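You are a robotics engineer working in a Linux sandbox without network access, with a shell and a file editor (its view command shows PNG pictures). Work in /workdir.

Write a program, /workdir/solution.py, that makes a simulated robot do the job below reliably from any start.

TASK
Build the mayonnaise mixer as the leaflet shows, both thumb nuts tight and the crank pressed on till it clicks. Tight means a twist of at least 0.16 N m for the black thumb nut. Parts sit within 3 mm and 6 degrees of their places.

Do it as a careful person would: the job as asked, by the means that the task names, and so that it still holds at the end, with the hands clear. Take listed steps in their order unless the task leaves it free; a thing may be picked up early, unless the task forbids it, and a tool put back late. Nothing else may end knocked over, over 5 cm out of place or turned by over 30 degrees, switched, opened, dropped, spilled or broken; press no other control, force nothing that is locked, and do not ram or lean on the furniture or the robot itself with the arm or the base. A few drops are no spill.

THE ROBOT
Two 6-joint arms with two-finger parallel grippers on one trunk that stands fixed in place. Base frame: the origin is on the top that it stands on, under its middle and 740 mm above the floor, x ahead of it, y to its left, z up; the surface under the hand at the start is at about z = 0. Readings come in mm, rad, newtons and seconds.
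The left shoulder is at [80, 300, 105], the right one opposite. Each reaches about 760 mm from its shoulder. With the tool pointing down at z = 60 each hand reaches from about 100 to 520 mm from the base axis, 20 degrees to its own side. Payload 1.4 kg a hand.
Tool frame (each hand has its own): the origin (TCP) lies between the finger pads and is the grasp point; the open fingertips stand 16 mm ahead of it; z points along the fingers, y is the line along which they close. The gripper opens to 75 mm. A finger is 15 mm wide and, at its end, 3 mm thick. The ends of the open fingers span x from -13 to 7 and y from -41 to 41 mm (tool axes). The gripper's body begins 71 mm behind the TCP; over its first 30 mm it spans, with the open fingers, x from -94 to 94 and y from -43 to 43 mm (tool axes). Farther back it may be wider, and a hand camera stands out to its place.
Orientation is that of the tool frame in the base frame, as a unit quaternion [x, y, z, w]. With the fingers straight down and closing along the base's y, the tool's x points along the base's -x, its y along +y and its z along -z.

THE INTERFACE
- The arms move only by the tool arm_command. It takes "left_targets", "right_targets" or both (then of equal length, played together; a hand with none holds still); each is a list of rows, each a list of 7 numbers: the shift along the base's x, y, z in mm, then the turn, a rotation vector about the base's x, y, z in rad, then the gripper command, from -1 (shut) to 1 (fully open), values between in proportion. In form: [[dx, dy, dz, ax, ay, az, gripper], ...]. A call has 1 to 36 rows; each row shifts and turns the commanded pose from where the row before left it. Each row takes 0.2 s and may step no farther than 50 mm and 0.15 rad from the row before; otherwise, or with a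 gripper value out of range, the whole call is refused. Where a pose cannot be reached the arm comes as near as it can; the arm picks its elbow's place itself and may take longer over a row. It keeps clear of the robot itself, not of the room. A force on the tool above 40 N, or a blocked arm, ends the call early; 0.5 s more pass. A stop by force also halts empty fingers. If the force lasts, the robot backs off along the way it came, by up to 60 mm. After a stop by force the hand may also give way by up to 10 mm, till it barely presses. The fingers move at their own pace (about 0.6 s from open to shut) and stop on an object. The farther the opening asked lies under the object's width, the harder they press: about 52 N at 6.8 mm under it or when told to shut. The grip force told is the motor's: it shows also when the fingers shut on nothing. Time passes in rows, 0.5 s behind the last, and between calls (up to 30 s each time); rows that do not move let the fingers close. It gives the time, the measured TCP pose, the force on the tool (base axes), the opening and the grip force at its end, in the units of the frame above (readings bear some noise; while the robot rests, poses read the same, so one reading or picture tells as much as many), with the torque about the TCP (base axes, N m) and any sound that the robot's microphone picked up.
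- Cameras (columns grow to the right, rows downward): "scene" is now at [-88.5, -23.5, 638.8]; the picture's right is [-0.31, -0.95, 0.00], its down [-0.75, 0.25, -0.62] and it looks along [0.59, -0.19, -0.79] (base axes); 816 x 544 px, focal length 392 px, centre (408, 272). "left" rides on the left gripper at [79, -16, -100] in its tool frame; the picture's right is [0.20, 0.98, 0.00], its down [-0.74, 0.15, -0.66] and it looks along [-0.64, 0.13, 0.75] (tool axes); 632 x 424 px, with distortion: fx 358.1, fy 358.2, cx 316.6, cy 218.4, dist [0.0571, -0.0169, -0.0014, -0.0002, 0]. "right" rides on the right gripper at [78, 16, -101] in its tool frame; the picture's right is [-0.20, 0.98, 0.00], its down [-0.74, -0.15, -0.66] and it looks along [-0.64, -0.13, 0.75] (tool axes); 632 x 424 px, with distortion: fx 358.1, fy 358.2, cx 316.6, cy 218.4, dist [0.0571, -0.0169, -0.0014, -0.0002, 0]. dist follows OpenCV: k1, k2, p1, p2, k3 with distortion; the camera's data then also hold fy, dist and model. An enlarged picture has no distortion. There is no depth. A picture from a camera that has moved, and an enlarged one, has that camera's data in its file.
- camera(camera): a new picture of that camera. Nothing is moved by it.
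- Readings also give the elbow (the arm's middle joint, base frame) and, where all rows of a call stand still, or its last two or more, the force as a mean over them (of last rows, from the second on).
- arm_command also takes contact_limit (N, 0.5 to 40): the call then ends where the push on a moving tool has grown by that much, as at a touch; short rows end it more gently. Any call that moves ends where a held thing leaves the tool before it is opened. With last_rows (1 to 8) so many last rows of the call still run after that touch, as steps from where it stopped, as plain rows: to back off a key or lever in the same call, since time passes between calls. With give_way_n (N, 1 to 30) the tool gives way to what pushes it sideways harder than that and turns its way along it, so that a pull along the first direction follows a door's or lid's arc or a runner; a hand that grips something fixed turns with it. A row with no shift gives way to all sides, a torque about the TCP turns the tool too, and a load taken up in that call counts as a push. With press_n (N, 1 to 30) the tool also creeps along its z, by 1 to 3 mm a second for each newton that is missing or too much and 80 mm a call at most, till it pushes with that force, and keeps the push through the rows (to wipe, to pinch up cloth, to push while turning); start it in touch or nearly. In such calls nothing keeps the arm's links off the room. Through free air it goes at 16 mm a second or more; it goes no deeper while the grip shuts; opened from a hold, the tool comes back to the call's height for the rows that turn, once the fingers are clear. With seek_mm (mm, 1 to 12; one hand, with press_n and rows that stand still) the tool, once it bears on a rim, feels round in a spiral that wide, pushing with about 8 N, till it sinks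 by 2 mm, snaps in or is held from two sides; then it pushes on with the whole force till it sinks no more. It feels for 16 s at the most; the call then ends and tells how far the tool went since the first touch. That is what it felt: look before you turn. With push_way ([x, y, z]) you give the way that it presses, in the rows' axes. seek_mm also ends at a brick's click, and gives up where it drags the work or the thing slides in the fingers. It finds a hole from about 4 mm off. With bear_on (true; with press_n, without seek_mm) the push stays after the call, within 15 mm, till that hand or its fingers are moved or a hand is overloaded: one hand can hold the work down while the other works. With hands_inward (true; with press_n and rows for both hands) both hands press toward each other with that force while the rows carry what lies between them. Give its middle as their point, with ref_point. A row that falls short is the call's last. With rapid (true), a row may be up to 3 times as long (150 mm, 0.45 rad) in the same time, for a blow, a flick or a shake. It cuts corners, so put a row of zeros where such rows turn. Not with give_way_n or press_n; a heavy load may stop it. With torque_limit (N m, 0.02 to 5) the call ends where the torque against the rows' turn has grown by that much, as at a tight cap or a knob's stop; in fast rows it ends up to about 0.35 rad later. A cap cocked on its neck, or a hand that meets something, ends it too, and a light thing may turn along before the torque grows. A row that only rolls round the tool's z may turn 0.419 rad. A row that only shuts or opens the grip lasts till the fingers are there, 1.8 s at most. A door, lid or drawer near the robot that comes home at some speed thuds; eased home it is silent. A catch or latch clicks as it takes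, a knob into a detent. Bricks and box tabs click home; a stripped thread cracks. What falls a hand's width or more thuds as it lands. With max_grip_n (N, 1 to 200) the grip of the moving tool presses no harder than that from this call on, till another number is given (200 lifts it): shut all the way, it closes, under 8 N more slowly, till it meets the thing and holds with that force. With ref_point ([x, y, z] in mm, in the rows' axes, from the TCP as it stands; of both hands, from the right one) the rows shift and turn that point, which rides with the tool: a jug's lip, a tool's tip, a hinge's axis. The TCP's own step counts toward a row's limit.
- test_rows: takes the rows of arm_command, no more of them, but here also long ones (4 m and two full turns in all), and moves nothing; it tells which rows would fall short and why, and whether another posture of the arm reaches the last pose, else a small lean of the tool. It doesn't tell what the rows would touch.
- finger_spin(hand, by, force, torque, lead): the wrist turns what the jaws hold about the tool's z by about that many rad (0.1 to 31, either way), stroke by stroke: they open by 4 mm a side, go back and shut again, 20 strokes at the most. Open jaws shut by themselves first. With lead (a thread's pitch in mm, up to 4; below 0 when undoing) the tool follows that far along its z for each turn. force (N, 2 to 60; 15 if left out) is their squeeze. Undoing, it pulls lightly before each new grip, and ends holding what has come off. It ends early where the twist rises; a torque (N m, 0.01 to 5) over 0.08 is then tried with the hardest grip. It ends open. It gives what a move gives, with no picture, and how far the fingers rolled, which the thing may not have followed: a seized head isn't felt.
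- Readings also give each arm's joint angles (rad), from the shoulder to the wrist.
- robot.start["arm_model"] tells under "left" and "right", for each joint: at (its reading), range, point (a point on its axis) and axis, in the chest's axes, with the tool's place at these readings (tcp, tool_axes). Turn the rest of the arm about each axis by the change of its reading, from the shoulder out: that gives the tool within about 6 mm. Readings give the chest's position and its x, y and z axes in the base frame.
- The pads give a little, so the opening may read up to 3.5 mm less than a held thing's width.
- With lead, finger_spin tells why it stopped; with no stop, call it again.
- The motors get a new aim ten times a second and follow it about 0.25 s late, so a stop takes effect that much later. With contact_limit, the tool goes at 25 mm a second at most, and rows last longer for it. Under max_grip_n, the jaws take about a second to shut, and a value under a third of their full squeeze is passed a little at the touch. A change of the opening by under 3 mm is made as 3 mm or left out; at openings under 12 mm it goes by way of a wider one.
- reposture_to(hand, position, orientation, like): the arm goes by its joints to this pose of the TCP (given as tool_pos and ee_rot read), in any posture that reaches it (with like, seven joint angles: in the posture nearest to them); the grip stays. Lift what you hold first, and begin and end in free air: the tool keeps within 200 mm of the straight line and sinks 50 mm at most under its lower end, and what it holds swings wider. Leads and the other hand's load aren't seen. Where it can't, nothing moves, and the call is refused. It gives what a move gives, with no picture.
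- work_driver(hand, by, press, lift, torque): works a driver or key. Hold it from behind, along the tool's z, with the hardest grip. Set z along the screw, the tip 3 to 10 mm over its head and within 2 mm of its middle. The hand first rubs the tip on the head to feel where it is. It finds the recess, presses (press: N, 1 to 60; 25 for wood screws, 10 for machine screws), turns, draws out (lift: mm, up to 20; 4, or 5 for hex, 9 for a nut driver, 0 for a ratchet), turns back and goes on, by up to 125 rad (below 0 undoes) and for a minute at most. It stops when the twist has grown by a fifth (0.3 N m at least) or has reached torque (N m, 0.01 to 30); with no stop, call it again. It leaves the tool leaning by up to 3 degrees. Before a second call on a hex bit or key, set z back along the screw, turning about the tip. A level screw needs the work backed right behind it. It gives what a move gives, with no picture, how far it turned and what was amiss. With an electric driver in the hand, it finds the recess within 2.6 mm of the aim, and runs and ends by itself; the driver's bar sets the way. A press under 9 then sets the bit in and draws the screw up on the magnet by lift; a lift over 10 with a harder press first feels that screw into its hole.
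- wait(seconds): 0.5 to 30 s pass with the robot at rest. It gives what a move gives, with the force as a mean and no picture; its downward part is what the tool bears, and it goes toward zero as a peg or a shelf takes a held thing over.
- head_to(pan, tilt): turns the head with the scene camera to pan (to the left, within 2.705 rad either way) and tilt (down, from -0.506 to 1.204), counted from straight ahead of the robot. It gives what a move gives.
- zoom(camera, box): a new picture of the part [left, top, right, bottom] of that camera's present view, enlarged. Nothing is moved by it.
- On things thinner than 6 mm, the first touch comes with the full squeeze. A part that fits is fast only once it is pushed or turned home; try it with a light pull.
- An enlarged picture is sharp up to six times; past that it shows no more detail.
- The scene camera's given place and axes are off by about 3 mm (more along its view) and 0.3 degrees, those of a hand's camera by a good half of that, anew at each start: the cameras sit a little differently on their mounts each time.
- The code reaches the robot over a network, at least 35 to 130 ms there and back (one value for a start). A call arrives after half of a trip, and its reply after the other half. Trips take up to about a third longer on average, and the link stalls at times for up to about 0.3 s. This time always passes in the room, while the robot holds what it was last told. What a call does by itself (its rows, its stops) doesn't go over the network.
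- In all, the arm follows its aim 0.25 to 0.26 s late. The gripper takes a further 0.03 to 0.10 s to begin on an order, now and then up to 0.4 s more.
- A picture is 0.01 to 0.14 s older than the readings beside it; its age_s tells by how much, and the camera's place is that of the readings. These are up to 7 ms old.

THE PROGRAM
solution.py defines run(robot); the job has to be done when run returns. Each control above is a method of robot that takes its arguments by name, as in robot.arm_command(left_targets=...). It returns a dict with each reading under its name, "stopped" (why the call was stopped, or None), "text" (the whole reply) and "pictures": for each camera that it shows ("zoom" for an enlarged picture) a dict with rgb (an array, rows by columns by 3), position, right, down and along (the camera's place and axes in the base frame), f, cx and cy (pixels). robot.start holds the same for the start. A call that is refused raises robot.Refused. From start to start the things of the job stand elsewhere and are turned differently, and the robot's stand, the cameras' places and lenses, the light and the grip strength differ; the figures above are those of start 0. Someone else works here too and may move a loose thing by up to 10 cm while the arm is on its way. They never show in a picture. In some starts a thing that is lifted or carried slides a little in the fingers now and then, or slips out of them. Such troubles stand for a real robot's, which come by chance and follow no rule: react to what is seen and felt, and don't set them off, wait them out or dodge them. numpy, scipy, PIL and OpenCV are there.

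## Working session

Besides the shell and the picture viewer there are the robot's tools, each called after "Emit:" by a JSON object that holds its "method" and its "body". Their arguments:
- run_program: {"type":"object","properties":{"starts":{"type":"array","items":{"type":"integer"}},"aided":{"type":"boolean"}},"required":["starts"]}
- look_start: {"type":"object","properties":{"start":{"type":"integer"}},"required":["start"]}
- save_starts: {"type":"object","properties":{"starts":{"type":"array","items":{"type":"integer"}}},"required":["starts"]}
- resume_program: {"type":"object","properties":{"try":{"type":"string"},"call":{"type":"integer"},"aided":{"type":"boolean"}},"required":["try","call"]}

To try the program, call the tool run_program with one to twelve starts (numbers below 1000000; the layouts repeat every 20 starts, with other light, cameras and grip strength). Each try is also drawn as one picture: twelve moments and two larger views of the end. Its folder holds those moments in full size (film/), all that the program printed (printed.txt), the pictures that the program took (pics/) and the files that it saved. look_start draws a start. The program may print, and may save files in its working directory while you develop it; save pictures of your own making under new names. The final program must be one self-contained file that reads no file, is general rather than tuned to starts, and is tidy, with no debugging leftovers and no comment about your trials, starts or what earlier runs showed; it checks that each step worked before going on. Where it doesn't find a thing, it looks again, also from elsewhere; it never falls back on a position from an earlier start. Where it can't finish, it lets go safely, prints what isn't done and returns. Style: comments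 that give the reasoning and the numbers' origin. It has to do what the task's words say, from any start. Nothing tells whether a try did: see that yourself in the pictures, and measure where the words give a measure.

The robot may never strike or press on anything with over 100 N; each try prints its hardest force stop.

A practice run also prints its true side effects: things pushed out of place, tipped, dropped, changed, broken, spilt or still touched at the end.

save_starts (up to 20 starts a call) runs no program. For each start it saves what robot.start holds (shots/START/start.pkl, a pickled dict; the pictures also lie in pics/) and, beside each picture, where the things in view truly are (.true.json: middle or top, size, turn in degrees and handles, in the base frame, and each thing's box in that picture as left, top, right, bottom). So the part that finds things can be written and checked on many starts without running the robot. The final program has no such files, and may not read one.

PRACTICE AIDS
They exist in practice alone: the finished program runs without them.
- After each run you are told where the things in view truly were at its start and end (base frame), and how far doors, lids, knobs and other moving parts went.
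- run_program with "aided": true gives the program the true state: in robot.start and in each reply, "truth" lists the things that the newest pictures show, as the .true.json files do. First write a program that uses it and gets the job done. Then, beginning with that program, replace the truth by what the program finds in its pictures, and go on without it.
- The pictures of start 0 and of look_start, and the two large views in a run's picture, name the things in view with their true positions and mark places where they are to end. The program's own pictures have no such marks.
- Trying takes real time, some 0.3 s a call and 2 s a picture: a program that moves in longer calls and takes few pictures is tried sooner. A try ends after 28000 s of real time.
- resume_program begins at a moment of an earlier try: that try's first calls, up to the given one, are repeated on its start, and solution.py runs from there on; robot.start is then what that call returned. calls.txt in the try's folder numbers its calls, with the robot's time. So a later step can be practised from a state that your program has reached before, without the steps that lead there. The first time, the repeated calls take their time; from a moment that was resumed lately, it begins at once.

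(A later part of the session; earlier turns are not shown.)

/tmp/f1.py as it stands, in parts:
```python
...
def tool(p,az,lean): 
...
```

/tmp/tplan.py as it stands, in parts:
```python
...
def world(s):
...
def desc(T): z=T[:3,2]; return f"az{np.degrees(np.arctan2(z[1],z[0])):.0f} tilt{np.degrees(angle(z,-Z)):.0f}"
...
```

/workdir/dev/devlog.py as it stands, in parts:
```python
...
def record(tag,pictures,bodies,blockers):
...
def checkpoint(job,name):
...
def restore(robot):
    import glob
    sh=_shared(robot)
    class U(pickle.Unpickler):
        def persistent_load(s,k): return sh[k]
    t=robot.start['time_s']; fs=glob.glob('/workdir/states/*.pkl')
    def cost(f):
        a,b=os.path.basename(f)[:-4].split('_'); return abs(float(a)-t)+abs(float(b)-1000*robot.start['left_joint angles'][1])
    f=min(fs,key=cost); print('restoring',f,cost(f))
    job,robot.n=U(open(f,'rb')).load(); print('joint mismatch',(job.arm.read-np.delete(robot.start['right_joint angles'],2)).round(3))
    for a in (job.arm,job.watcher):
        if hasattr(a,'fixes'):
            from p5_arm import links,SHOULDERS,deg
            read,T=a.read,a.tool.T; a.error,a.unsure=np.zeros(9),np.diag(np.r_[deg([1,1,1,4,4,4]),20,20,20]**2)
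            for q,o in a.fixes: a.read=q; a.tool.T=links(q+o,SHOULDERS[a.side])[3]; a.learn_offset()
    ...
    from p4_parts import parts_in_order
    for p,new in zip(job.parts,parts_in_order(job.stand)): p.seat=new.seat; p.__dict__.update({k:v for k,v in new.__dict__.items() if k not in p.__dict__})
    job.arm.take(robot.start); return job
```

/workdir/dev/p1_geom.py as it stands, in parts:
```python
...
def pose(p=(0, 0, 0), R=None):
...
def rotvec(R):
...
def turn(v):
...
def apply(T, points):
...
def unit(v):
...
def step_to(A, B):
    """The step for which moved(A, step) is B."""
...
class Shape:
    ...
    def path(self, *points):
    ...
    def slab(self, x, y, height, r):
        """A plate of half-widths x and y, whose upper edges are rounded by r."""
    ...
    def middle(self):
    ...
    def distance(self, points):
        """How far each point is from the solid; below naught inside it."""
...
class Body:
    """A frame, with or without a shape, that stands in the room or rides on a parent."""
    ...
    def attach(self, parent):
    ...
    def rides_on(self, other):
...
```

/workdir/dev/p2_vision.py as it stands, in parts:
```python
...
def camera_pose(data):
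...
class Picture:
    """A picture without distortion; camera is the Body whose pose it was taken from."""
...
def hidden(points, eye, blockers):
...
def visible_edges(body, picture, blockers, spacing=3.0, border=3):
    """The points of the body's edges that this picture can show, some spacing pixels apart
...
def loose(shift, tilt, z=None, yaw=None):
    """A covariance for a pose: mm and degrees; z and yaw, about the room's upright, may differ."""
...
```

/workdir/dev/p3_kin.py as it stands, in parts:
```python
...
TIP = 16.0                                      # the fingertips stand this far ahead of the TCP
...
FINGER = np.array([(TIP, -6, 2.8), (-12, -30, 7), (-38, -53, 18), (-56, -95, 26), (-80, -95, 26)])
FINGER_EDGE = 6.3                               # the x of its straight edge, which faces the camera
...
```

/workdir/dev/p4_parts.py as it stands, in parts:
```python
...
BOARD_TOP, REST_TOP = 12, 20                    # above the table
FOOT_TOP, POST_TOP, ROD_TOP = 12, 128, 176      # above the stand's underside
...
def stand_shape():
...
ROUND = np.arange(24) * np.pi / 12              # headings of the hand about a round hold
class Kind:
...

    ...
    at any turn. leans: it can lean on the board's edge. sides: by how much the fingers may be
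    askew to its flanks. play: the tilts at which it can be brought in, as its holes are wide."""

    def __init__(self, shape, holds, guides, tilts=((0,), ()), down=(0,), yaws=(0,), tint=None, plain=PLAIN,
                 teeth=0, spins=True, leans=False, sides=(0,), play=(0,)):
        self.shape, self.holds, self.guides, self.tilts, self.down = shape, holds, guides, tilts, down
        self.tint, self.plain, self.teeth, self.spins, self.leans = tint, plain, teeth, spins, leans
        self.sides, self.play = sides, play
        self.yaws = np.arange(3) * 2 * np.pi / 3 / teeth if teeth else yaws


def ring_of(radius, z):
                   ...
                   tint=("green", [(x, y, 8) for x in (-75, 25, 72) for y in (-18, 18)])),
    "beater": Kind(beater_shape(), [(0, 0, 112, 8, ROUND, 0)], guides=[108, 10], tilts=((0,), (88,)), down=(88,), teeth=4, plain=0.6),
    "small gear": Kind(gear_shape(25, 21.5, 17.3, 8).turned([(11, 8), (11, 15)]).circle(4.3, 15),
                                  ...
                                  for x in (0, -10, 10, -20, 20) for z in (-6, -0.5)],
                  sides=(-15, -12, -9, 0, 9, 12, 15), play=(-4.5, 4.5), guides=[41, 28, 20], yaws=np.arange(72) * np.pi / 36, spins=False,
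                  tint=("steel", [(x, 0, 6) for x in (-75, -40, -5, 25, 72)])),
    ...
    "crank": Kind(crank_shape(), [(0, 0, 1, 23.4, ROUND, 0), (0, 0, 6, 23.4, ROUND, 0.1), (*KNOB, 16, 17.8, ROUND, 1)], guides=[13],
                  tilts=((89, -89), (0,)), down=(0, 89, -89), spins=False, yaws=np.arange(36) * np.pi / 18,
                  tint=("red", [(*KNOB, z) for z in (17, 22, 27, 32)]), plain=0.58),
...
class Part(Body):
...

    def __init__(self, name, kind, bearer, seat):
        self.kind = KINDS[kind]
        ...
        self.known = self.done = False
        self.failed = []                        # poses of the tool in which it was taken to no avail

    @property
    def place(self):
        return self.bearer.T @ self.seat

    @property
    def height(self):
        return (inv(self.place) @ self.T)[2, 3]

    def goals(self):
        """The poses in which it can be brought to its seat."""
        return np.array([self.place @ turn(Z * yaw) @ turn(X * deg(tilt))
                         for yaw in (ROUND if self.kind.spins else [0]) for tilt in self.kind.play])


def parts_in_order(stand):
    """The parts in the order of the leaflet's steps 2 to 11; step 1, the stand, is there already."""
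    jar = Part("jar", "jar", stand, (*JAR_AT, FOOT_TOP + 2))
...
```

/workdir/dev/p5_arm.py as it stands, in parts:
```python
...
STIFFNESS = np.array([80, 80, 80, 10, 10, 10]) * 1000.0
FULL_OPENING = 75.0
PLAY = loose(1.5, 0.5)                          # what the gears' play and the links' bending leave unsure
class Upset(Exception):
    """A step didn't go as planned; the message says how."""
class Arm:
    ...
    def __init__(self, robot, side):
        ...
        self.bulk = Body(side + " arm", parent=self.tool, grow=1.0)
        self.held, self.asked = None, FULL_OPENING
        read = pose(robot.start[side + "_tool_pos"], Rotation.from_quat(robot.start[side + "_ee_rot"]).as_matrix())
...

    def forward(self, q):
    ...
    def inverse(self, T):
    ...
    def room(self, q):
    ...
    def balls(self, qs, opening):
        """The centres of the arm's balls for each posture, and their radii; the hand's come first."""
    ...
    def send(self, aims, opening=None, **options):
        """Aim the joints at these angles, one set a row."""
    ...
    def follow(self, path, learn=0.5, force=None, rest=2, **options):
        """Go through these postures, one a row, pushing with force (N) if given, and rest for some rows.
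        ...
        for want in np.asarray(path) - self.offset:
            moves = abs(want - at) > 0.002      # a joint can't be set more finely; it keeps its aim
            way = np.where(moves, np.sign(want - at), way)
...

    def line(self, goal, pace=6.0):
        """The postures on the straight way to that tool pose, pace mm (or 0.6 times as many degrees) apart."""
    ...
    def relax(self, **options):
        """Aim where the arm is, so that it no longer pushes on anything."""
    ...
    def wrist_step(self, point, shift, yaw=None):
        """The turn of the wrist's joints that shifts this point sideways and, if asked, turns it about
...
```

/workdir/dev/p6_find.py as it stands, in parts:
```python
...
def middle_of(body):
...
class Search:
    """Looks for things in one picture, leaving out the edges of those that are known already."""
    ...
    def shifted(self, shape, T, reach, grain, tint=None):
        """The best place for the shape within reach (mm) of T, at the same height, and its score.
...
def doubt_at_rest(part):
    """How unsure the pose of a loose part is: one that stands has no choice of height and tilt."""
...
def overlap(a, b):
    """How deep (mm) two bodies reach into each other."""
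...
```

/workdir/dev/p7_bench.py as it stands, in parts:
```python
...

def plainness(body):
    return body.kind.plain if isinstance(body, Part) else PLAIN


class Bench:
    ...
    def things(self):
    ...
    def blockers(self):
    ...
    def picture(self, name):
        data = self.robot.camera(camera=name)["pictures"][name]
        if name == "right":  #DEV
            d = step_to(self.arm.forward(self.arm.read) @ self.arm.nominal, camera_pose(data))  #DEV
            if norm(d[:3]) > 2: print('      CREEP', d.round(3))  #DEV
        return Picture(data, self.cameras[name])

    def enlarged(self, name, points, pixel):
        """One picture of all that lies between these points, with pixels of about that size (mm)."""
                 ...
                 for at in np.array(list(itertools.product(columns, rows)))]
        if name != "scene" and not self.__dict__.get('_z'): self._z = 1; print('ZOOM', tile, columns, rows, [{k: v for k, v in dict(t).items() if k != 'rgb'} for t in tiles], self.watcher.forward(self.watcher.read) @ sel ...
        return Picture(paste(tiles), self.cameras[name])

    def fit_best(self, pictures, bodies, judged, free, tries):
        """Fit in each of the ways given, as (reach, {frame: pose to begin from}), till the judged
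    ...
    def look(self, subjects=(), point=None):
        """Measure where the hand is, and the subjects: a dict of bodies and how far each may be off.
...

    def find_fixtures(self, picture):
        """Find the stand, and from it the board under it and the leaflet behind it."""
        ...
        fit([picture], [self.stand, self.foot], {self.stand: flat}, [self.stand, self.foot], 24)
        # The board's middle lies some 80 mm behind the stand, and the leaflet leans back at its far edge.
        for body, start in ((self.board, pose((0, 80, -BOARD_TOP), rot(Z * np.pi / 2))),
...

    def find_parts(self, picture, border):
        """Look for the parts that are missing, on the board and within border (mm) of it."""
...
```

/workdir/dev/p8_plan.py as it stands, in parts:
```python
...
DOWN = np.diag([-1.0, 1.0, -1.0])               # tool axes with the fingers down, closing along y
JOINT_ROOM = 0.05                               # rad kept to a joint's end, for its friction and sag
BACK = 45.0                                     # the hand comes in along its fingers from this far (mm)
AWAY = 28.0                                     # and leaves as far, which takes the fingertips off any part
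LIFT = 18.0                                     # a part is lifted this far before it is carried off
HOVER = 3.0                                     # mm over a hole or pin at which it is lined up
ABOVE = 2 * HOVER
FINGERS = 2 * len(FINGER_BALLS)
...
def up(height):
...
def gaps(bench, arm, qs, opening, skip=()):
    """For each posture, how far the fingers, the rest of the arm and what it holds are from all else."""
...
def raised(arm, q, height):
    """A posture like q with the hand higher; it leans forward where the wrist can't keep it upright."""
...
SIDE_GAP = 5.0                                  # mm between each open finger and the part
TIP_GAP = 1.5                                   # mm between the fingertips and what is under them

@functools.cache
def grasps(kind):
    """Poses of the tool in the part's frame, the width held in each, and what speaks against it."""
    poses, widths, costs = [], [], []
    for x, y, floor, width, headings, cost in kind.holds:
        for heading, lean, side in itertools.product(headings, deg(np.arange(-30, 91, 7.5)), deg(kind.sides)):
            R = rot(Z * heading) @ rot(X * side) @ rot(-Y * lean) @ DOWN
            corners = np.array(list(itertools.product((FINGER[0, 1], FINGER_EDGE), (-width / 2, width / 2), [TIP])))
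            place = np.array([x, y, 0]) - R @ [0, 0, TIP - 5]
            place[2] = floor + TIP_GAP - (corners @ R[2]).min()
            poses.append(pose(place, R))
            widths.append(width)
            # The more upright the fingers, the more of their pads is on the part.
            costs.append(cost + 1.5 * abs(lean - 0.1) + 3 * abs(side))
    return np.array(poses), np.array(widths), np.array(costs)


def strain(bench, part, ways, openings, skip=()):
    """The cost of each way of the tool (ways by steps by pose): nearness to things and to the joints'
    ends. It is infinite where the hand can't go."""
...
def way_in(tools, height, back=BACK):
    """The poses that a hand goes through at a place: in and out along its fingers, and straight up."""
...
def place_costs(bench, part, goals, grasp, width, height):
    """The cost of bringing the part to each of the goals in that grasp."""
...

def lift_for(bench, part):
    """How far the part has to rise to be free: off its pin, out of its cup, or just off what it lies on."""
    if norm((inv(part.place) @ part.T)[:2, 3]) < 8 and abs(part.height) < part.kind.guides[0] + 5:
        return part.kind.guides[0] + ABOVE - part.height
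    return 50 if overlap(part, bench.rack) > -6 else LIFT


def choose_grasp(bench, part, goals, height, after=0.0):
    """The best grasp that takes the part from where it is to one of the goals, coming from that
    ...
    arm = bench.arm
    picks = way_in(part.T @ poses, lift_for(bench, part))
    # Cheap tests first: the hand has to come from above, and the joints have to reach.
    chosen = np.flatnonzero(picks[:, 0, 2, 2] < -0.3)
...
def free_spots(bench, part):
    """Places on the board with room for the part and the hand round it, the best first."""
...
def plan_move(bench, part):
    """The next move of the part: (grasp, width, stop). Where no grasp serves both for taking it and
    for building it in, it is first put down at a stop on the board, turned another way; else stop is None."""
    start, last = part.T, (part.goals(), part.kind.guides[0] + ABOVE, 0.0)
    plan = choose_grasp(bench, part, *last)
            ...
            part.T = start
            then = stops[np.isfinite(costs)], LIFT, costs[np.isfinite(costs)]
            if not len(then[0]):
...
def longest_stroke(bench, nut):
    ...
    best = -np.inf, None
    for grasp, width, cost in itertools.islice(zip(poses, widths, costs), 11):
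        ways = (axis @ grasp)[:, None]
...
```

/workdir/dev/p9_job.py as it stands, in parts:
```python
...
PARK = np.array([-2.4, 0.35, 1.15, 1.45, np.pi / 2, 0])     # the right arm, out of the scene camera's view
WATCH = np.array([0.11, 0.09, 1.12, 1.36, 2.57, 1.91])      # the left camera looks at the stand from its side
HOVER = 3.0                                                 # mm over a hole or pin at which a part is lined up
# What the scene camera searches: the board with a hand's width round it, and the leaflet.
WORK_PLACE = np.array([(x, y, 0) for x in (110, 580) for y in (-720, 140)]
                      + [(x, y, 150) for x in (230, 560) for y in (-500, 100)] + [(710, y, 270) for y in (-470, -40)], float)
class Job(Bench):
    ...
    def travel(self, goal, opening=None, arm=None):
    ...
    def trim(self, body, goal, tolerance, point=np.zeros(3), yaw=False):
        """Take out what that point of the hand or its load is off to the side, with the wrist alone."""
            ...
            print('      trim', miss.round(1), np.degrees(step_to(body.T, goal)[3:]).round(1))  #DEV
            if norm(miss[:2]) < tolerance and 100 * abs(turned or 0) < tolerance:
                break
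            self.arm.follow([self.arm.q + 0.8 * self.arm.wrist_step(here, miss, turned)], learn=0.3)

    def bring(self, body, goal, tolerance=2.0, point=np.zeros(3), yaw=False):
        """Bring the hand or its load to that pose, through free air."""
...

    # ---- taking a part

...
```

```bash
cd /workdir; cat > /tmp/t11.py <<'E'
import sys; sys.path.insert(0,'/tmp')
from tplan import *
for s in eval(sys.argv[1]):
  b=world(s)
  for p in b.parts:
    if p.name==sys.argv[2]: break
    p.T=p.place
  G,W,C=grasps(p.kind); arm=b.arm
  pk=way_in(p.T@G,18); ok=np.flatnonzero((pk[:,0,2,2]<-.3)); 
  r=arm.room(arm.inverse(pk[ok])).min(1); ok2=ok[r>.05]
  c=strain(b,p,pk[ok2,:4],W[ok2]+10)
  print(s,middle_of(p).round(),p.T[:3,0].round(1),p.T[:3,2].round(1),len(ok),len(ok2),np.isfinite(c).sum(),[x.round() for x in free_spots(b,p)])
  for i in ok2[np.argsort(c)][:min(6,np.isfinite(c).sum())]: print('    ',W[i],G[i,:3,3].round(),desc(G[i]),desc(pk[i,0]),arm.inverse(pk[i,0]).round(2))
E
python /tmp/t11.py '[0,2,4,5,8]' crank; python /tmp/t11.py '[0]' 'right beater';  python /tmp/t11.py '[12]' 'left thumb nut'
```

```text
0 [ 517. -407.   24.] [1.  0.2 0. ] [ 0.2 -1.   0. ] 288 61 1 [array([445., -15.,  17.]), array([ 485., -255.,   17.]), array([ 425., -375.,   17.])]
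     23.4 [-3. 11. 14.] az-75 tilt90 az8 tilt15 [-0.37  0.59  1.44  0.88  1.44  1.  ]
2 [ 488. -416.   24.] [0.6 0.8 0. ] [ 0.8 -0.6  0. ] 288 16 0 [array([445., -15.,  17.]), array([ 285., -535.,   17.]), array([ 485., -255.,   17.])]
4 [ 477. -416.   24.] [-0.8 -0.6  0. ] [-0.6  0.8  0. ] 288 44 0 [array([ 285., -535.,   17.]), array([445., -15.,  17.]), array([ 345., -455.,   17.])]
5 [ 444. -446.   24.] [-0.2 -1.   0. ] [-1.   0.2  0. ] 288 36 0 [array([445., -15.,  17.]), array([ 285., -475.,   17.]), array([ 485., -255.,   17.])]
8 [ 494. -399.   24.] [-0.7 -0.7  0. ] [-0.7  0.7  0. ] 288 41 0 [array([445., -15.,  17.]), array([ 285., -535.,   17.]), array([ 485., -255.,   17.])]
0 [368.  41.  29.] [-0.7  0.7  0. ] [0.7 0.7 0. ] 100 0 0 [array([445.,   5.,  17.])]
12 [ 216. -404.   13.] [ 0. -1.  0.] [-0.9 -0.   0.5] 268 97 0 [array([ 325., -555.,   17.]), array([425., -55.,  17.]), array([ 265., -475.,   17.])]
```

```bash
cd /workdir; cat > /tmp/t12.py <<'E'
import sys; sys.path.insert(0,'/tmp')
from tplan import *
import collections
def why(b,qs,op):
    c,r=b.arm.balls(qs,op); out={}
    for body in b.things():
        d=body.shape.distance(apply(inv(body.T),c.reshape(-1,3))).reshape(len(qs),-1)-r
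        if d.min()<1: k=np.unravel_index(d.argmin(),d.shape); out[body.name]=(int(k[0]),'finger' if k[1]<FINGERS else int(k[1]-FINGERS),round(float(d.min()),1))
    return out
if __name__=='__main__':
 for s in eval(sys.argv[1]):
  b=world(s)
  for p in b.parts:
    if p.name==sys.argv[2]: break
    p.T=p.place
  G,W,C=grasps(p.kind); arm=b.arm
  pk=way_in(p.T@G,18); ok=np.flatnonzero((pk[:,0,2,2]<-.3)); 
  r=arm.room(arm.inverse(pk[ok])).min(1); ok2=ok[r>.05]
  print(s)
  rows=[(min([v[2] for v in w.values()]+[9]),i,w) for i in ok2 for w in [why(b,arm.inverse(pk[i,:4]),W[i]+10)]]
  for m,i,w in sorted(rows,key=lambda r:-r[0])[:7]: print('    ',W[i],G[i,:3,3].round(),desc(G[i]),desc(pk[i,0]),w)
  if not len(ok2):
    for i in ok[np.argsort(-r)][:5]: print('    ',desc(G[i]),desc(pk[i,0]),arm.inverse(pk[i,0]).round(2),arm.inverse(pk[i,3]).round(2))
E
python /tmp/t12.py '[2,4,5,8]' crank; python /tmp/t12.py '[0]' 'right beater';  python /tmp/t12.py '[12]' 'left thumb nut';python /tmp/t12.py '[9]' 'strap'
```

```text
2
     23.4 [-3. 11. 14.] az-75 tilt90 az49 tilt15 {'drip pin': (0, 'finger', -1.4)}
     17.8 [38. 11. 24.] az-75 tilt90 az49 tilt15 {'drip pin': (0, 'finger', -2.3)}
     23.4 [-3. 11.  9.] az-75 tilt90 az49 tilt15 {'crank': (0, 'finger', -3.1), 'drip pin': (0, 'finger', -0.6)}
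     23.4 [-6. 10. 14.] az-60 tilt90 az51 tilt30 {'board': (0, 'finger', -1.9), 'funnel': (0, 3, -8.1), 'drip pin': (0, 4, -2.1)}
     23.4 [-6. 10.  9.] az-60 tilt90 az51 tilt30 {'board': (0, 'finger', -2.0), 'crank': (0, 'finger', -1.5), 'funnel': (0, 3, -9.1), 'drip pin': (0, 4, -2.1)}
     23.4 [ 0. 11.  9.] az-90 tilt90 az-37 tilt1 {'crank': (0, 'finger', -3.1), 'drip pin': (0, 'finger', -12.2)}
     17.8 [33.  8. 24.] az-45 tilt90 az52 tilt45 {'board': (0, 'finger', -2.9), 'crank': (0, 'finger', 0.5), 'funnel': (3, 6, -3.9), 'drip pin': (0, 4, -16.4)}
4
     23.4 [ 0.  5. 24.] az-90 tilt30 az-50 tilt59 {'stand': (3, 21, -2.6), "stand's foot": (3, 21, -1.9), 'board': (0, 21, -25.1), 'room': (0, 21, -13.1), 'large gear': (2, 30, -21.1), 'strap': (0, 30, -0.9)}
     23.4 [ 0.  5. 19.] az-90 tilt30 az-50 tilt59 {'stand': (0, 30, 0.6), "stand's foot": (3, 21, 0.9), 'board': (0, 21, -25.2), 'room': (0, 21, -13.2), 'large gear': (2, 30, -19.9), 'crank': (0, 'finger', -3.2)}
     23.4 [-4.  4. 24.] az-45 tilt30 az-72 tilt68 {'stand': (3, 21, -2.4), "stand's foot": (3, 21, -5.8), 'board': (1, 21, -28.8), 'room': (0, 21, -21.8)}
     23.4 [-4.  4. 19.] az-45 tilt30 az-72 tilt68 {"stand's foot": (3, 21, -2.6), 'board': (1, 21, -28.9), "strap's rests": (0, 21, -2.5), 'room': (0, 21, -21.9)}
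     17.8 [37.  4. 34.] az-45 tilt30 az-72 tilt68 {'stand': (3, 21, -21.0), "stand's foot": (3, 21, -29.0), 'board': (1, 21, -28.6), 'room': (0, 21, -21.6), 'jar': (3, 21, -18.9)}
     17.8 [40.  5. 34.] az-75 tilt30 az-59 tilt60 {'stand': (3, 21, -25.4), "stand's foot": (2, 21, -27.7), 'board': (0, 21, -29.2), 'room': (0, 21, -17.2), 'jar': (3, 21, -23.6), 'bridge': (0, 30, 0.5), 'right beater': (3, 21, 0.7), 'large gear': (1, 30, -23.4), 'strap': (0, 30, -7.1)}
     23.4 [-1.  5. 24.] az-75 tilt30 az-59 tilt60 {'stand': (3, 21, -1.8), "stand's foot": (3, 21, -3.2), 'board': (0, 21, -29.3), 'room': (0, 21, -17.3)}
5
     17.8 [44.  5. 34.] az-120 tilt30 az7 tilt63 {'board': (0, 21, -13.9), 'room': (0, 21, -1.9)}
     17.8 [45.  4. 34.] az-135 tilt30 az13 tilt68 {'board': (0, 21, -7.4), 'funnel': (0, 'finger', -15.0)}
     23.4 [ 4.  4. 19.] az-135 tilt30 az13 tilt68 {'stand': (0, 21, -2.9), "stand's foot": (0, 21, -16.3), 'board': (0, 21, -7.6), 'crank': (0, 'finger', -6.6), 'funnel': (0, 0, -3.6)}
     23.4 [ 4.  4. 24.] az-135 tilt30 az13 tilt68 {'stand': (0, 21, -3.8), "stand's foot": (0, 21, -16.9), 'board': (0, 21, -7.5), 'crank': (0, 'finger', -4.7), 'funnel': (0, 0, -1.6)}
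     23.4 [ 3.  5. 19.] az-120 tilt30 az7 tilt63 {'stand': (0, 21, -2.8), "stand's foot": (0, 21, -19.0), 'board': (0, 21, -14.2), 'room': (0, 21, -2.2), 'crank': (0, 'finger', -2.0)}
     23.4 [ 3.  5. 24.] az-120 tilt30 az7 tilt63 {'stand': (0, 21, -3.7), "stand's foot": (0, 21, -19.8), 'board': (0, 21, -14.1), 'room': (0, 21, -2.1)}
     17.8 [42.  5. 34.] az-105 tilt30 az-0 tilt60 {'board': (0, 21, -20.3), 'room': (0, 21, -8.3)}
8
     23.4 [ 0.  5. 24.] az-90 tilt30 az-43 tilt59 {'stand': (3, 21, -7.1), "stand's foot": (3, 21, -5.5), 'board': (0, 21, -25.7), 'room': (0, 21, -13.7), 'jar': (3, 21, -0.1), 'large gear': (2, 30, -21.3), 'strap': (1, 30, -2.3)}
     23.4 [ 0.  5. 19.] az-90 tilt30 az-43 tilt59 {'stand': (3, 21, -3.0), "stand's foot": (3, 21, -2.3), 'board': (0, 21, -25.8), 'room': (0, 21, -13.8), 'large gear': (2, 30, -19.9), 'strap': (1, 30, -0.1), 'crank': (0, 'finger', -3.2)}
     17.8 [45.  4. 34.] az-135 tilt30 az-21 tilt68 {'stand': (2, 21, -16.1), "stand's foot": (1, 21, -15.1), 'board': (0, 21, -8.2), 'jar': (3, 21, -25.0), 'bridge': (1, 31, -25.5), 'right beater': (3, 21, -8.7), 'strap': (3, 32, -26.7), 'right thumb nut': (3, 32, -22.2)}
     23.4 [-4.  4. 24.] az-45 tilt30 az-65 tilt68 {'stand': (3, 21, -6.9), "stand's foot": (3, 21, -9.9), 'board': (1, 21, -29.0), 'room': (0, 21, -22.0), 'jar': (3, 21, 0.4)}
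     23.4 [-4.  4. 19.] az-45 tilt30 az-65 tilt68 {'stand': (3, 21, -2.9), "stand's foot": (3, 21, -6.2), 'board': (1, 21, -29.1), 'room': (0, 21, -22.1)}
     23.4 [-3.  5. 19.] az-60 tilt30 az-59 tilt63 {'stand': (3, 21, -2.5), "stand's foot": (3, 21, -5.0), 'board': (0, 21, -29.2), 'room': (0, 21, -20.8), 'crank': (0, 'finger', 0.3)}
     17.8 [37.  4. 34.] az-45 tilt30 az-65 tilt68 {'stand': (3, 21, -20.5), "stand's foot": (3, 21, -29.2), 'board': (1, 21, -28.9), 'room': (0, 21, -21.8), 'jar': (3, 21, -18.8)}
0
     az-135 tilt30 az-110 tilt67 [ 0.97   nan   nan   nan  1.8  -2.37] [ 0.98   nan   nan   nan  1.78 -2.36]
     az-135 tilt23 az-117 tilt72 [ 0.95   nan   nan   nan  1.72 -2.36] [ 0.96   nan   nan   nan  1.72 -2.35]
     az-120 tilt30 az-117 tilt62 [ 0.93   nan   nan   nan  1.73 -2.63] [ 0.94   nan   nan   nan  1.72 -2.62]
     az-120 tilt23 az-121 tilt69 [ 0.91   nan   nan   nan  1.68 -2.62] [ 0.92   nan   nan   nan  1.67 -2.61]
     az-105 tilt30 az-124 tilt59 [ 0.88   nan   nan   nan  1.65 -2.88] [ 0.89   nan   nan   nan  1.64 -2.88]
12
     26.6 [ 1.  5. 20.] az-105 tilt30 az15 tilt31 {}
     26.6 [ 1.  4. 21.] az-105 tilt23 az9 tilt38 {}
     26.6 [ 1.  3. 21.] az-105 tilt15 az5 tilt45 {}
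     26.6 [ 0.  1. 20.] az-105 tilt8 az2 tilt52 {}
     26.6 [ 0.  5. 20.] az-90 tilt30 az0 tilt29 {}
     26.6 [ 0.  4. 21.] az-90 tilt23 az0 tilt37 {}
     26.6 [ 0.  3. 21.] az-90 tilt15 az0 tilt44 {}
9
     28 [ 5.  0. 12.] az180 tilt30 az90 tilt30 {}
     28 [ 5. -1. 14.] az165 tilt31 az75 tilt31 {}
     28 [ 5. -2. 15.] az160 tilt32 az70 tilt32 {}
     28 [ 5. -2. 15.] az156 tilt33 az66 tilt33 {}
     28 [ 4.  2. 15.] az-153 tilt25 az117 tilt25 {}
     28 [ 4.  2. 15.] az-159 tilt24 az111 tilt24 {}
     28 [ 4.  0. 13.] az180 tilt23 az90 tilt23 {}
```

```bash
cd /workdir; cat > /tmp/ed.py <<'E'
def sub(f,a,b,n=1):
    f='/workdir/dev/'+f
    s=open(f).read(); assert s.count(a)>=1,(f,a); open(f,'w').write(s.replace(a,b) if n==0 else s.replace(a,b,n))
def between(f,a,b,new):
    f='/workdir/dev/'+f
    s=open(f).read(); i=s.index(a); j=s.index(b,i) if b else len(s); open(f,'w').write(s[:i]+new+s[j:])
E
python - <<'E'
import sys; sys.path.insert(0,'/tmp')
from ed import *
between('p8_plan.py','@functools.cache\ndef grasps','def strain','''@functools.cache
def grasps(kind):
    """Poses of the tool in the part's frame, the width held in each, and what speaks against it."""
    found = []
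    for x, y, floor, width, headings, cost in kind.holds:
        for heading, lean, side in itertools.product(headings, deg(np.arange(-135, 136, 7.5)), deg(kind.sides)):
            R = rot(Z * heading) @ rot(X * side) @ rot(-Y * lean) @ DOWN
            corners = np.array(list(itertools.product((FINGER[0, 1], FINGER_EDGE), (-width / 2, width / 2), [TIP])))
            place = np.array([x, y, 0]) - R @ [0, 0, TIP - 5]
            place[2] = floor + TIP_GAP - (corners @ R[2]).min()
            # The more upright the fingers, the more of their pads is on the part.
            found.append((pose(place, R), width, cost + 1.5 * abs(lean - 0.1) + 3 * abs(side)))
    for height, heading, side in itertools.product(kind.pinches, ROUND, (-1, 1)):
        R = rot(Z * heading) @ rot(X * side * np.pi / 2) @ DOWN
        found.append((pose(Z * height / 2, R) @ up(5 - TIP), height, 2.5))
    return tuple(map(np.array, zip(*found)))


''')
sub('p4_parts.py','teeth=0, spins=True, leans=False, sides=(0,), play=(0,)):','teeth=0, spins=True, leans=False, sides=(0,), play=(0,), pinches=()):')
sub('p4_parts.py','self.sides, self.play = sides, play','self.sides, self.play, self.pinches = sides, play, pinches')
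sub('p4_parts.py','as its holes are wide."""','as its holes are wide.\n    pinches: its height, if it can be taken by its top and underside when it lies on its side."""')
sub('p4_parts.py','spins=False, yaws=np.arange(36) * np.pi / 18,','spins=False, yaws=np.arange(36) * np.pi / 18, pinches=[17],')
sub('p4_parts.py','[(0, 0, 112, 8, ROUND, 0)]','[(0, 0, 112, 8, ROUND, 0), (0, 0, 80, 6, ROUND, 0.5)]')
sub('p4_parts.py','play=(-4.5, 4.5)','play=(-8, -4, 0, 4, 8)')
between('p4_parts.py','    def goals(self):','def parts_in_order','''    def goals(self):
        """The poses in which it can be brought to its seat, and what speaks against each."""
        ways = list(itertools.product(ROUND if self.kind.spins else [0], deg(self.kind.play)))
        return (np.array([self.place @ turn(Z * yaw) @ turn(X * tilt) for yaw, tilt in ways]),
                np.array([30 * tilt ** 2 for _, tilt in ways]))


''')
sub('p8_plan.py','def choose_grasp(bench, part, goals, height, after=0.0):','def choose_grasp(bench, part, goals, after, height):')
sub('p8_plan.py','(part.goals(), part.kind.guides[0] + ABOVE, 0.0)','(*part.goals(), part.kind.guides[0] + ABOVE)')
sub('p8_plan.py','stops[np.isfinite(costs)], LIFT, costs[np.isfinite(costs)]','stops[np.isfinite(costs)], costs[np.isfinite(costs)], LIFT')
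sub('p8_plan.py','itertools.islice(zip(poses, widths, costs), 11):','zip(poses[:37], widths, costs):')
sub('p8_plan.py','''    picks = way_in(part.T @ poses, lift_for(bench, part))
''','''    picks = way_in(part.T @ poses, lift_for(bench, part))
''')
E
(python /tmp/tplan2.py '[0,2,4,5,8,9]' 0 v > /tmp/a.txt 2>&1 &  python /tmp/tplan2.py 'range(10,20)' 0 > /tmp/b.txt 2>&1; wait); cat /tmp/a.txt /tmp/b.txt
```

```text
    right beater 6 part az-75 tilt120 pick az70 tilt35 ('az-37 tilt35', array([413.,  60.,  27.]), array([ 0.5, -0.9,  0. ])) 2.2
    right beater 8 part az-75 tilt53 pick az101 tilt38 None 2.3
    crank 17.0 part az-75 tilt90 pick az8 tilt15 ('az-4 tilt15', array([426.,   3.,  24.]), array([ 0., -1.,  0.])) 12.5
    crank 17.8 part az-105 tilt45 pick az105 tilt46 ('az105 tilt45', array([462.,  -5.,  12.]), array([0., 0., 1.])) 16.2
    crank 23.4 part az120 tilt30 pick az-30 tilt30 None 16.3
0 right beater x2, 120/30, 135/30, 112/23, 128/23, crank x3 25
    crank 17.0 part az-75 tilt90 pick az49 tilt15 ('az-4 tilt15', array([426.,   3.,  24.]), array([ 0., -1.,  0.])) 12.4
    crank 17.8 part az-105 tilt45 pick az105 tilt46 ('az105 tilt45', array([462.,  -5.,  12.]), array([0., 0., 1.])) 15.7
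    crank 23.4 part az120 tilt30 pick az-30 tilt30 None 15.8
2 120/30, 135/30, 112/23, 128/23, crank x3 22
    crank 23.4 part az-90 tilt45 pick az-50 tilt44 ('az30 tilt45', array([ 295., -552.,   12.]), array([0., 0., 1.])) 3.8
    crank 23.4 part az105 tilt30 pick az-135 tilt30 None 4.0
4 120/30, 135/30, 112/23, 128/23, crank x2 11
    crank 17.8 part az-105 tilt45 pick az6 tilt46 ('az105 tilt45', array([462.,  -5.,  12.]), array([0., 0., 1.])) 3.7
    crank 23.4 part az120 tilt30 pick az-30 tilt30 None 3.8
5 120/30, 135/30, 112/23, 128/23, crank x2 11
    crank 23.4 part az-90 tilt53 pick az-43 tilt37 ('az90 tilt37', array([426.,   3.,  24.]), array([ 0., -1.,  0.])) 12.9
    crank 17.8 part az-105 tilt45 pick az105 tilt46 ('az105 tilt45', array([462.,  -5.,  12.]), array([0., 0., 1.])) 16.7
    crank 23.4 part az120 tilt30 pick az-30 tilt30 None 16.7
8 120/30, 135/30, 112/23, 128/23, crank x3 23
    crank 17.0 part az-90 tilt90 pick az-53 tilt1 ('az150 tilt1', array([ 281., -528.,   24.]), array([-0.9,  0.5,  0. ])) 15.9
    crank 23.4 part az-90 tilt38 pick az-30 tilt52 ('az30 tilt38', array([ 265., -552.,   12.]), array([0., 0., 1.])) 19.0
    crank 23.4 part az105 tilt38 pick az-135 tilt38 None 19.0
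9 112/30, 128/30, 105/38, 105/23, crank x3 23
10 120/30, 135/30, 112/23, 128/23, crank x2 11
11 120/30, 135/30, 112/23, 128/23, crank x3 37
12 120/30, 135/30, 112/23, 128/23, crank x3 28
13 120/30, 135/30, 112/23, 128/23, crank x2 11
14 120/30, 135/30, 112/23, 128/23, crank x3 22
15 120/30, 135/30, 112/23, 128/23, crank x3 19
16 120/30, 135/30, 112/23, 128/23, crank x3 13
17 120/30, 135/30, 112/23, 128/23, crank x3 15
18 120/30, 135/30, 112/23, 128/23, crank x3 14
19 120/30, 135/30, 112/23, 128/23, crank x3 13
```

```bash
cd /workdir; python - <<'E'
import sys; sys.path.insert(0,'/tmp')
from ed import *
sub('p9_job.py','HOVER = 3.0                                                 # mm over a hole or pin at which a part is lined up\n','TRIES = 6                                                   # for each part\n')
sub('p9_job.py','''            if norm(miss[:2]) < tolerance and 100 * abs(turned or 0) < tolerance:
                break
            self.arm.follow([self.arm.q + 0.8 * self.arm.wrist_step(here, miss, turned)], learn=0.3)''','''            step = 0.8 * self.arm.wrist_step(here, miss, turned)
            if max(norm(miss[:2]), 100 * abs(turned or 0)) < tolerance or abs(step).max() < FINEST:
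                break
            self.arm.follow([self.arm.q + step], learn=0.3)''')
sub('p5_arm.py','moves = abs(want - at) > 0.002      # a joint can\'t be set more finely; it keeps its aim','moves = abs(want - at) > FINEST     # else the joint keeps its aim')
sub('p5_arm.py','FULL_OPENING = 75.0','FINEST = 0.002                                  # rad; a joint can\'t be set more finely\nFULL_OPENING = 75.0')
sub('p5_arm.py','self.held, self.asked = None, FULL_OPENING','self.held, self.grip, self.asked = None, 0, FULL_OPENING')
between('p9_job.py','    # ---- taking a part',None,'''    # ---- finding things again

    def take_stock(self, wanted):
        """With the arm out of the way, see where everything is now. If the wanted part doesn't
        show, the other cameras look for it."""
        self.travel(PARK)
        picture = self.enlarged("scene", WORK_PLACE, 0.5)
        self.check_fixtures(picture)
        self.check_parts(picture)
        self.find_parts(picture, 110)
        record("stock", [picture], self.things(), self.blockers())  #DEV
        spots = apply(self.board.T, list(itertools.product((-130, 0, 130), (-320, -160, 0, 160, 300), [BOARD_TOP])))
        # First where the scene camera can't see, and near where the part last was.
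        covered = hidden(spots, self.head.T[:3, 3], self.blockers())
        for spot in spots[np.argsort(norm(spots - middle_of(wanted), axis=1) - 200 * covered)]:
            if wanted.known:
                return
            posture = view_of(self, spot)
            if posture is not None:
                self.travel(posture, FULL_OPENING)
                self.look()
                picture = self.picture("right")
                self.find_parts(picture, 200)
                record("search", [picture], self.things(), self.blockers())  #DEV

    def back_off(self):
        """Draw the fingers back, or else lift them."""
        arm = self.arm
        for goal in (arm.tool.T @ up(-AWAY), up(AWAY) @ arm.tool.T, arm.tool.T @ up(-AWAY / 2)):
            if arm.room(arm.inverse(goal)) > 0:
                return arm.follow(arm.line(goal, 5), learn=0)

    def free_hand(self):
        """After an upset: put what the fingers still hold back where it was, and get clear."""
        arm, part = self.arm, self.arm.held
        arm.relax()
        if part and arm.opening > max(arm.grip - 3, 1.5) and part.came_from is not None:
            stop, part.came_from = part.came_from, None         # it is tried only once
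            arm.follow(arm.line(up(lift_for(self, part)) @ arm.tool.T, 4), learn=0)
            self.see(part, loose(4, 8))
            self.set_down(part, stop)
        elif part:
            self.let_go(part, None)
            part.known = False
        else:
            arm.send([arm.aim], opening=arm.opening + 9)
            self.back_off()

    # ---- taking a part

    def see(self, part, doubt, point=None):
        """Measure the part's pose anew; it has to be there."""
        subjects = {part: doubt}
        if point is not None and isinstance(part.bearer, Part):
            subjects[part.bearer] = loose(0.4, 0.5, z=0.2, yaw=2 if part.bearer.kind.spins else 0.3)
        before = part.T
        self.look(subjects, point)
        d = step_to(before, part.T); print('      part', d[:3].round(1), np.degrees(d[3:]).round(1), 'at', middle_of(part).round(1))  #DEV
        if self.seen.get(part, 0) < 0.55:
            part.T = before
            part.known = part is self.arm.held
            raise Upset(f"the {part.name} isn't where it was")

    def take(self, part, grasp, width):
        arm = self.arm
        print('   grasp', grasp[:3, 3].round(), (part.T @ grasp)[:3, 2].round(2), 'q', arm.inverse(part.T @ grasp).round(2))  #DEV
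        self.travel(arm.inverse(part.T @ grasp @ up(-BACK)), width + 2 * SIDE_GAP)
        for back, nearer in ((BACK, 22), (22, 0)):
            self.see(part, doubt_at_rest(part))
            self.bring(arm.tool, part.T @ grasp @ up(-back), 3)
            self.bring(arm.tool, part.T @ grasp @ up(-nearer), 3 if nearer else 1.5)
        part.failed.append(arm.tool.T)
        arm.send([arm.aim], opening=0, max_grip_n=200)
        print('   opening', arm.opening, width, arm.reply['right_finger_force'])  #DEV
        if not -min(4.5, 0.8 * width) < arm.opening - width < 2.5:
            raise Upset(f"the fingers didn't close on the {part.name} as they should")
        height, part.came_from = lift_for(self, part), part.T
        part.attach(arm.tool)
        arm.held, arm.grip = part, arm.opening
        # The jaws have pushed it to their middle.
        part.local = pose(-Y * apply(part.local, grasp[:3, 3])[1]) @ part.local
        arm.follow(arm.line(up(height) @ arm.tool.T, 4), learn=0)
        self.see(part, loose(1.5, 3))

    # ---- putting it down

    def let_go(self, part, bearer):
        arm = self.arm
        arm.relax()
        part.attach(bearer)
        arm.held = None
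        arm.send([arm.aim], opening=arm.opening + 9)
        self.back_off()

    def set_down(self, part, stop):
        """Put the part down on the board, or back where it was."""
        arm, height = self.arm, lift_for(self, Body("", part.shape, stop))
        self.travel(raised(arm, arm.inverse(up(height) @ stop @ inv(part.local)), 3))
        for gap in (height, 4):
            self.see(part, loose(1.5, 2))
            self.bring(part, up(gap) @ stop, 1.5)
        arm.follow(arm.line(up(stop[2, 3] - part.T[2, 3] - 1.5) @ arm.tool.T, 2), learn=0)
        self.let_go(part, None)
        self.see(part, loose(2, 4))

    # ---- putting it in its place

    def over_seat(self, part, height):
        """The pose at that height over the seat that is nearest to the part's own, and the point of
        the part that is then level with the first thing that it has to go into or over."""
        seat = part.place @ up(height)
        yaw = rotvec(inv(seat) @ part.T)[2] if part.kind.spins else 0
        tilt = min(part.kind.play, key=lambda tilt: abs(rotvec(inv(seat) @ part.T)[0] - deg(tilt)))
        return (seat @ turn(Z * yaw) @ turn(X * deg(tilt)),
                Z * np.clip(part.kind.guides[0] - height, 0, part.shape.skin[:, 2].max()))

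    def line_up(self, part, height):
        for _ in range(4):
            goal, point = self.over_seat(part, height)
            self.bring(part, goal, 1, point, not part.kind.spins)
            self.see(part, loose(0.7, 1), apply(part.T, point))
            goal, point = self.over_seat(part, height)
            miss = step_to(part.T @ pose(point), goal @ pose(point))
            print('    lined up?', miss[:3].round(1), np.degrees(miss[3:]).round(1))  #DEV
            if norm(miss[:2]) < 1 and abs(miss[2]) < 2 and norm(miss[3:]) < deg(1.5):
                break
        self.trim(part, goal, 0.6, point, not part.kind.spins)

    def lower(self, part, height, stride):
        """Lower the part to that height. Returns whether it got there."""
        arm, idle = self.arm, 0
        while part.height > height + 1 and idle < 2:
            before = part.height
            goal, point = self.over_seat(part, max(before - stride, height - 1))
            shift = apply(goal, point) - apply(part.T, point)
            arm.follow(arm.line(pose(shift) @ arm.tool.T, 2), learn=0, force=-2.0 * idle * Z)
            idle = 0 if before - part.height > 0.7 else idle + 1
            goal, point = self.over_seat(part, part.height)
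            print('      lower', round(part.height, 1), (apply(goal, point) - apply(part.T, point))[:2].round(1), arm.reply['right_ft_force'])  #DEV
        return idle < 2

    def seat(self, part):
        guides = part.kind.guides
        for guide, below in zip(guides, guides[1:] + [-HOVER - 1]):
            for _ in range(5):
                self.line_up(part, guide + HOVER)
                if self.lower(part, guide - 4, 3):
                    break
            else:
                raise Upset(f"the {part.name} doesn't go in")
            self.lower(part, below + HOVER, 8)
        if part.height > 3:
            raise Upset(f"the {part.name} doesn't go all the way down")

    def carry(self, part, width):
        """Carry the part over its seat."""
        arm, grasp, height = self.arm, inv(part.local), part.kind.guides[0] + ABOVE
        goals, costs = part.goals()
        costs = costs + place_costs(self, part, goals, grasp, width, height)
        if not np.isfinite(costs.min()):
            raise Upset(f"the {part.name} can't be put in as it is held")
        self.travel(raised(arm, arm.inverse(up(height) @ goals[costs.argmin()] @ grasp), 12))
        self.see(part, loose(1.5, 2), part.T[:3, 3])

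    def check(self, part):
        self.see(part, loose(1, 2), middle_of(part))
        print('   seated', step_to(part.place, part.T).round(2))  #DEV

    def build_in(self, part):
        for _ in range(4):
            if not part.known:
                raise Upset(f"the {part.name} isn't to be found")
            grasp, width, stop = plan_move(self, part)
            self.take(part, grasp, width)
            if stop is None:
                break
            self.set_down(part, stop)
            part.failed.pop()
            checkpoint(self, part.name + ' again')  #DEV
        self.carry(part, width)
        if 'nut' in part.name or 'crank' in part.name: checkpoint(self, part.name + ' carried'); self.experiment(part)  #DEV
        self.seat(part)
        self.let_go(part, part.bearer)
        self.check(part)

    def experiment(self, part):  #DEV
        import ex2; getattr(ex2, part.name.split()[-1])(self, part)  #DEV

    def build(self):
        for part in self.parts:
            for attempt in range(0 if part.done else TRIES):
                checkpoint(self, part.name)  #DEV
                try:
                    if attempt:
                        self.free_hand()
                    if attempt or not part.known:
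                        self.take_stock(part)
                    self.build_in(part)
                    part.done = True
                    break
                except Upset as upset:
                    print(f"{part.name}: {upset}")
            if not part.done:
                return
''')
sub('p4_parts.py','''        self.failed = []  ''','''        self.came_from = None                   # its pose before it was taken
        self.failed = []  ''')
between('p8_plan.py','def lift_for','def choose_grasp','''def lift_for(bench, part):
    """How far the part has to rise to be free: off its pin, out of its cup, or just off what it lies on."""
    if isinstance(part, Part) and part.threaded:
        return part.kind.guides[0] + ABOVE - part.height
    return 50 if overlap(part, bench.rack) > -6 else LIFT


''')
sub('p4_parts.py','''    def goals(self):''','''    @property
    def threaded(self):
        """Is it over its seat, and low enough to be on its pins or in its hole?"""
        x, y, z = (inv(self.place) @ self.T)[:3, 3]
        return np.hypot(x, y) < 8 and -5 < z < self.kind.guides[0] + 3

    def goals(self):''')
s=open('/workdir/dev/p8_plan.py').read()
s+='''

def view_of(bench, spot):
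    """A posture in which the hand's camera looks down on that spot, past the fingers; or None."""
    arm = bench.arm
    eye, ray = arm.camera.local[:3, 3], arm.camera.local[:3, :3] @ unit(np.array([0, -0.15, 1]))
    axes = [rot(Z * heading) @ rot(Y * lean) @ DOWN for heading in ROUND for lean in (0, 0.25, 0.5, 0.75)]
    tools = np.array([pose(spot - R @ (eye + distance * ray), R) for R in axes for distance in (280, 350)])
    qs = arm.inverse(tools)
    tools, qs = (array[arm.room(qs) > 2 * JOINT_ROOM] for array in (tools, qs))
    patch = spot + ring_of(50, 5)
    views = [(hidden(patch, apply(T, eye), bench.things()).mean() + T[2, :3] @ ray, i) for i, T in enumerate(tools)]
    for _, i in sorted(views):
        if np.min(gaps(bench, arm, qs[i, None], FULL_OPENING)) > 25:
            return qs[i]
'''
open('/workdir/dev/p8_plan.py','w').write(s)
# bench
sub('p7_bench.py','''        data = self.robot.camera(camera=name)["pictures"][name]
        if name == "right":  #DEV
            d = step_to(self.arm.forward(self.arm.read) @ self.arm.nominal, camera_pose(data))  #DEV
            if norm(d[:3]) > 2: print('      CREEP', d.round(3))  #DEV
        return Picture(data, self.cameras[name])''','''        return Picture(self.robot.camera(camera=name)["pictures"][name], self.cameras[name])''')
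between('p7_bench.py','        if name != "scene" and not self.__dict__','        return Picture(paste','')
between('p7_bench.py','    def find_fixtures','        # The board\'s middle lies','''    def find_stand(self, search):
        both = stand_shape().slab(120, 62, FOOT_TOP, 2)
        found = [search.shifted(both, pose((x, y, BOARD_TOP), rot(Z * yaw)), 70, 3.5)
                 for x in (220, 340, 460) for y in (-430, -310, -190, -70) for yaw in deg(np.arange(-120, -59, 4))]
        return max(found, key=lambda item: item[0])[1]

    def find_fixtures(self, picture):
        """Find the stand, and from it the board under it and the leaflet behind it."""
        search = Search(picture, [self.arm.bulk], np.array([350, -250, 0]))
        self.stand.T = self.find_stand(search)
        fit([picture], [self.stand, self.foot], {self.stand: FLAT}, [self.stand, self.foot], 24)
''')
sub('p7_bench.py',': flat',': FLAT',0)
sub('p7_bench.py','def plainness','FLAT = loose(8, 0.01, z=0.01, yaw=3)            # for a thing that lies flat, and may have slid\n\n\ndef plainness')
sub('p7_bench.py','''    def find_parts(self''','''    def check_fixtures(self, picture):
        """The board and the stand are loose, too."""
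        self.fit_best([picture], [self.board, self.rack], [self.board, self.rack], {self.board: FLAT}, [(6, {}), (24, {})])

        def tries():
            yield from ((6, {}), (24, {}))
            yield 24, {self.stand: self.find_stand(Search(picture, [self.arm.bulk], self.stand.T[:3, 3]))}

        bodies = [body for body in self.things() if body.rides_on(self.stand)]
        if self.fit_best([picture], bodies, bodies, {self.stand: 100 * FLAT}, tries()) < 0.6:
            raise Upset("the stand isn't to be seen")

    def check_parts(self, picture):
        """Forget the places of the loose parts that this picture would show there, but doesn't."""
        for part in self.parts:
            if part.known and not part.done and len(visible_edges(part, picture, self.blockers())) \\
                    > 0.6 * len(visible_edges(part, picture, [], border=-np.inf)):
                part.known = self.fit_best([picture], [part], [part], {part: doubt_at_rest(part)}, [(6, {}), (16, {})]) > 0.6

    def find_parts(self''')
sub('devlog.py','    job.arm.take(robot.start); return job','    job.arm.__dict__.setdefault("grip",job.arm.opening)\n    job.arm.take(robot.start); return job')
E
cat > dev/ex2.py <<'E'
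from p9_job import *
def truth(job,name):
    r=job.robot.camera(camera='scene')
    return [(t['name'],t['centre'],t.get('yaw'),t.get('tilt')) for t in r.get('truth') or [] if name in t['name'] and t['centre'][2]>100]
def nut(job,part):
    arm=job.arm
    job.line_up(part,17); print(truth(job,'nut'))
    job.lower(part,6,2); print(truth(job,'nut'))
    job.see(part,loose(.7,1),middle_of(part)); print('height',part.height)
    checkpoint(job,'nut lowered')
    raise SystemError
E
cp dev/run_dev.py solution.py; python -c "import sys; sys.path.insert(0,'dev'); import p9_job"
```

```text
(no output)
```

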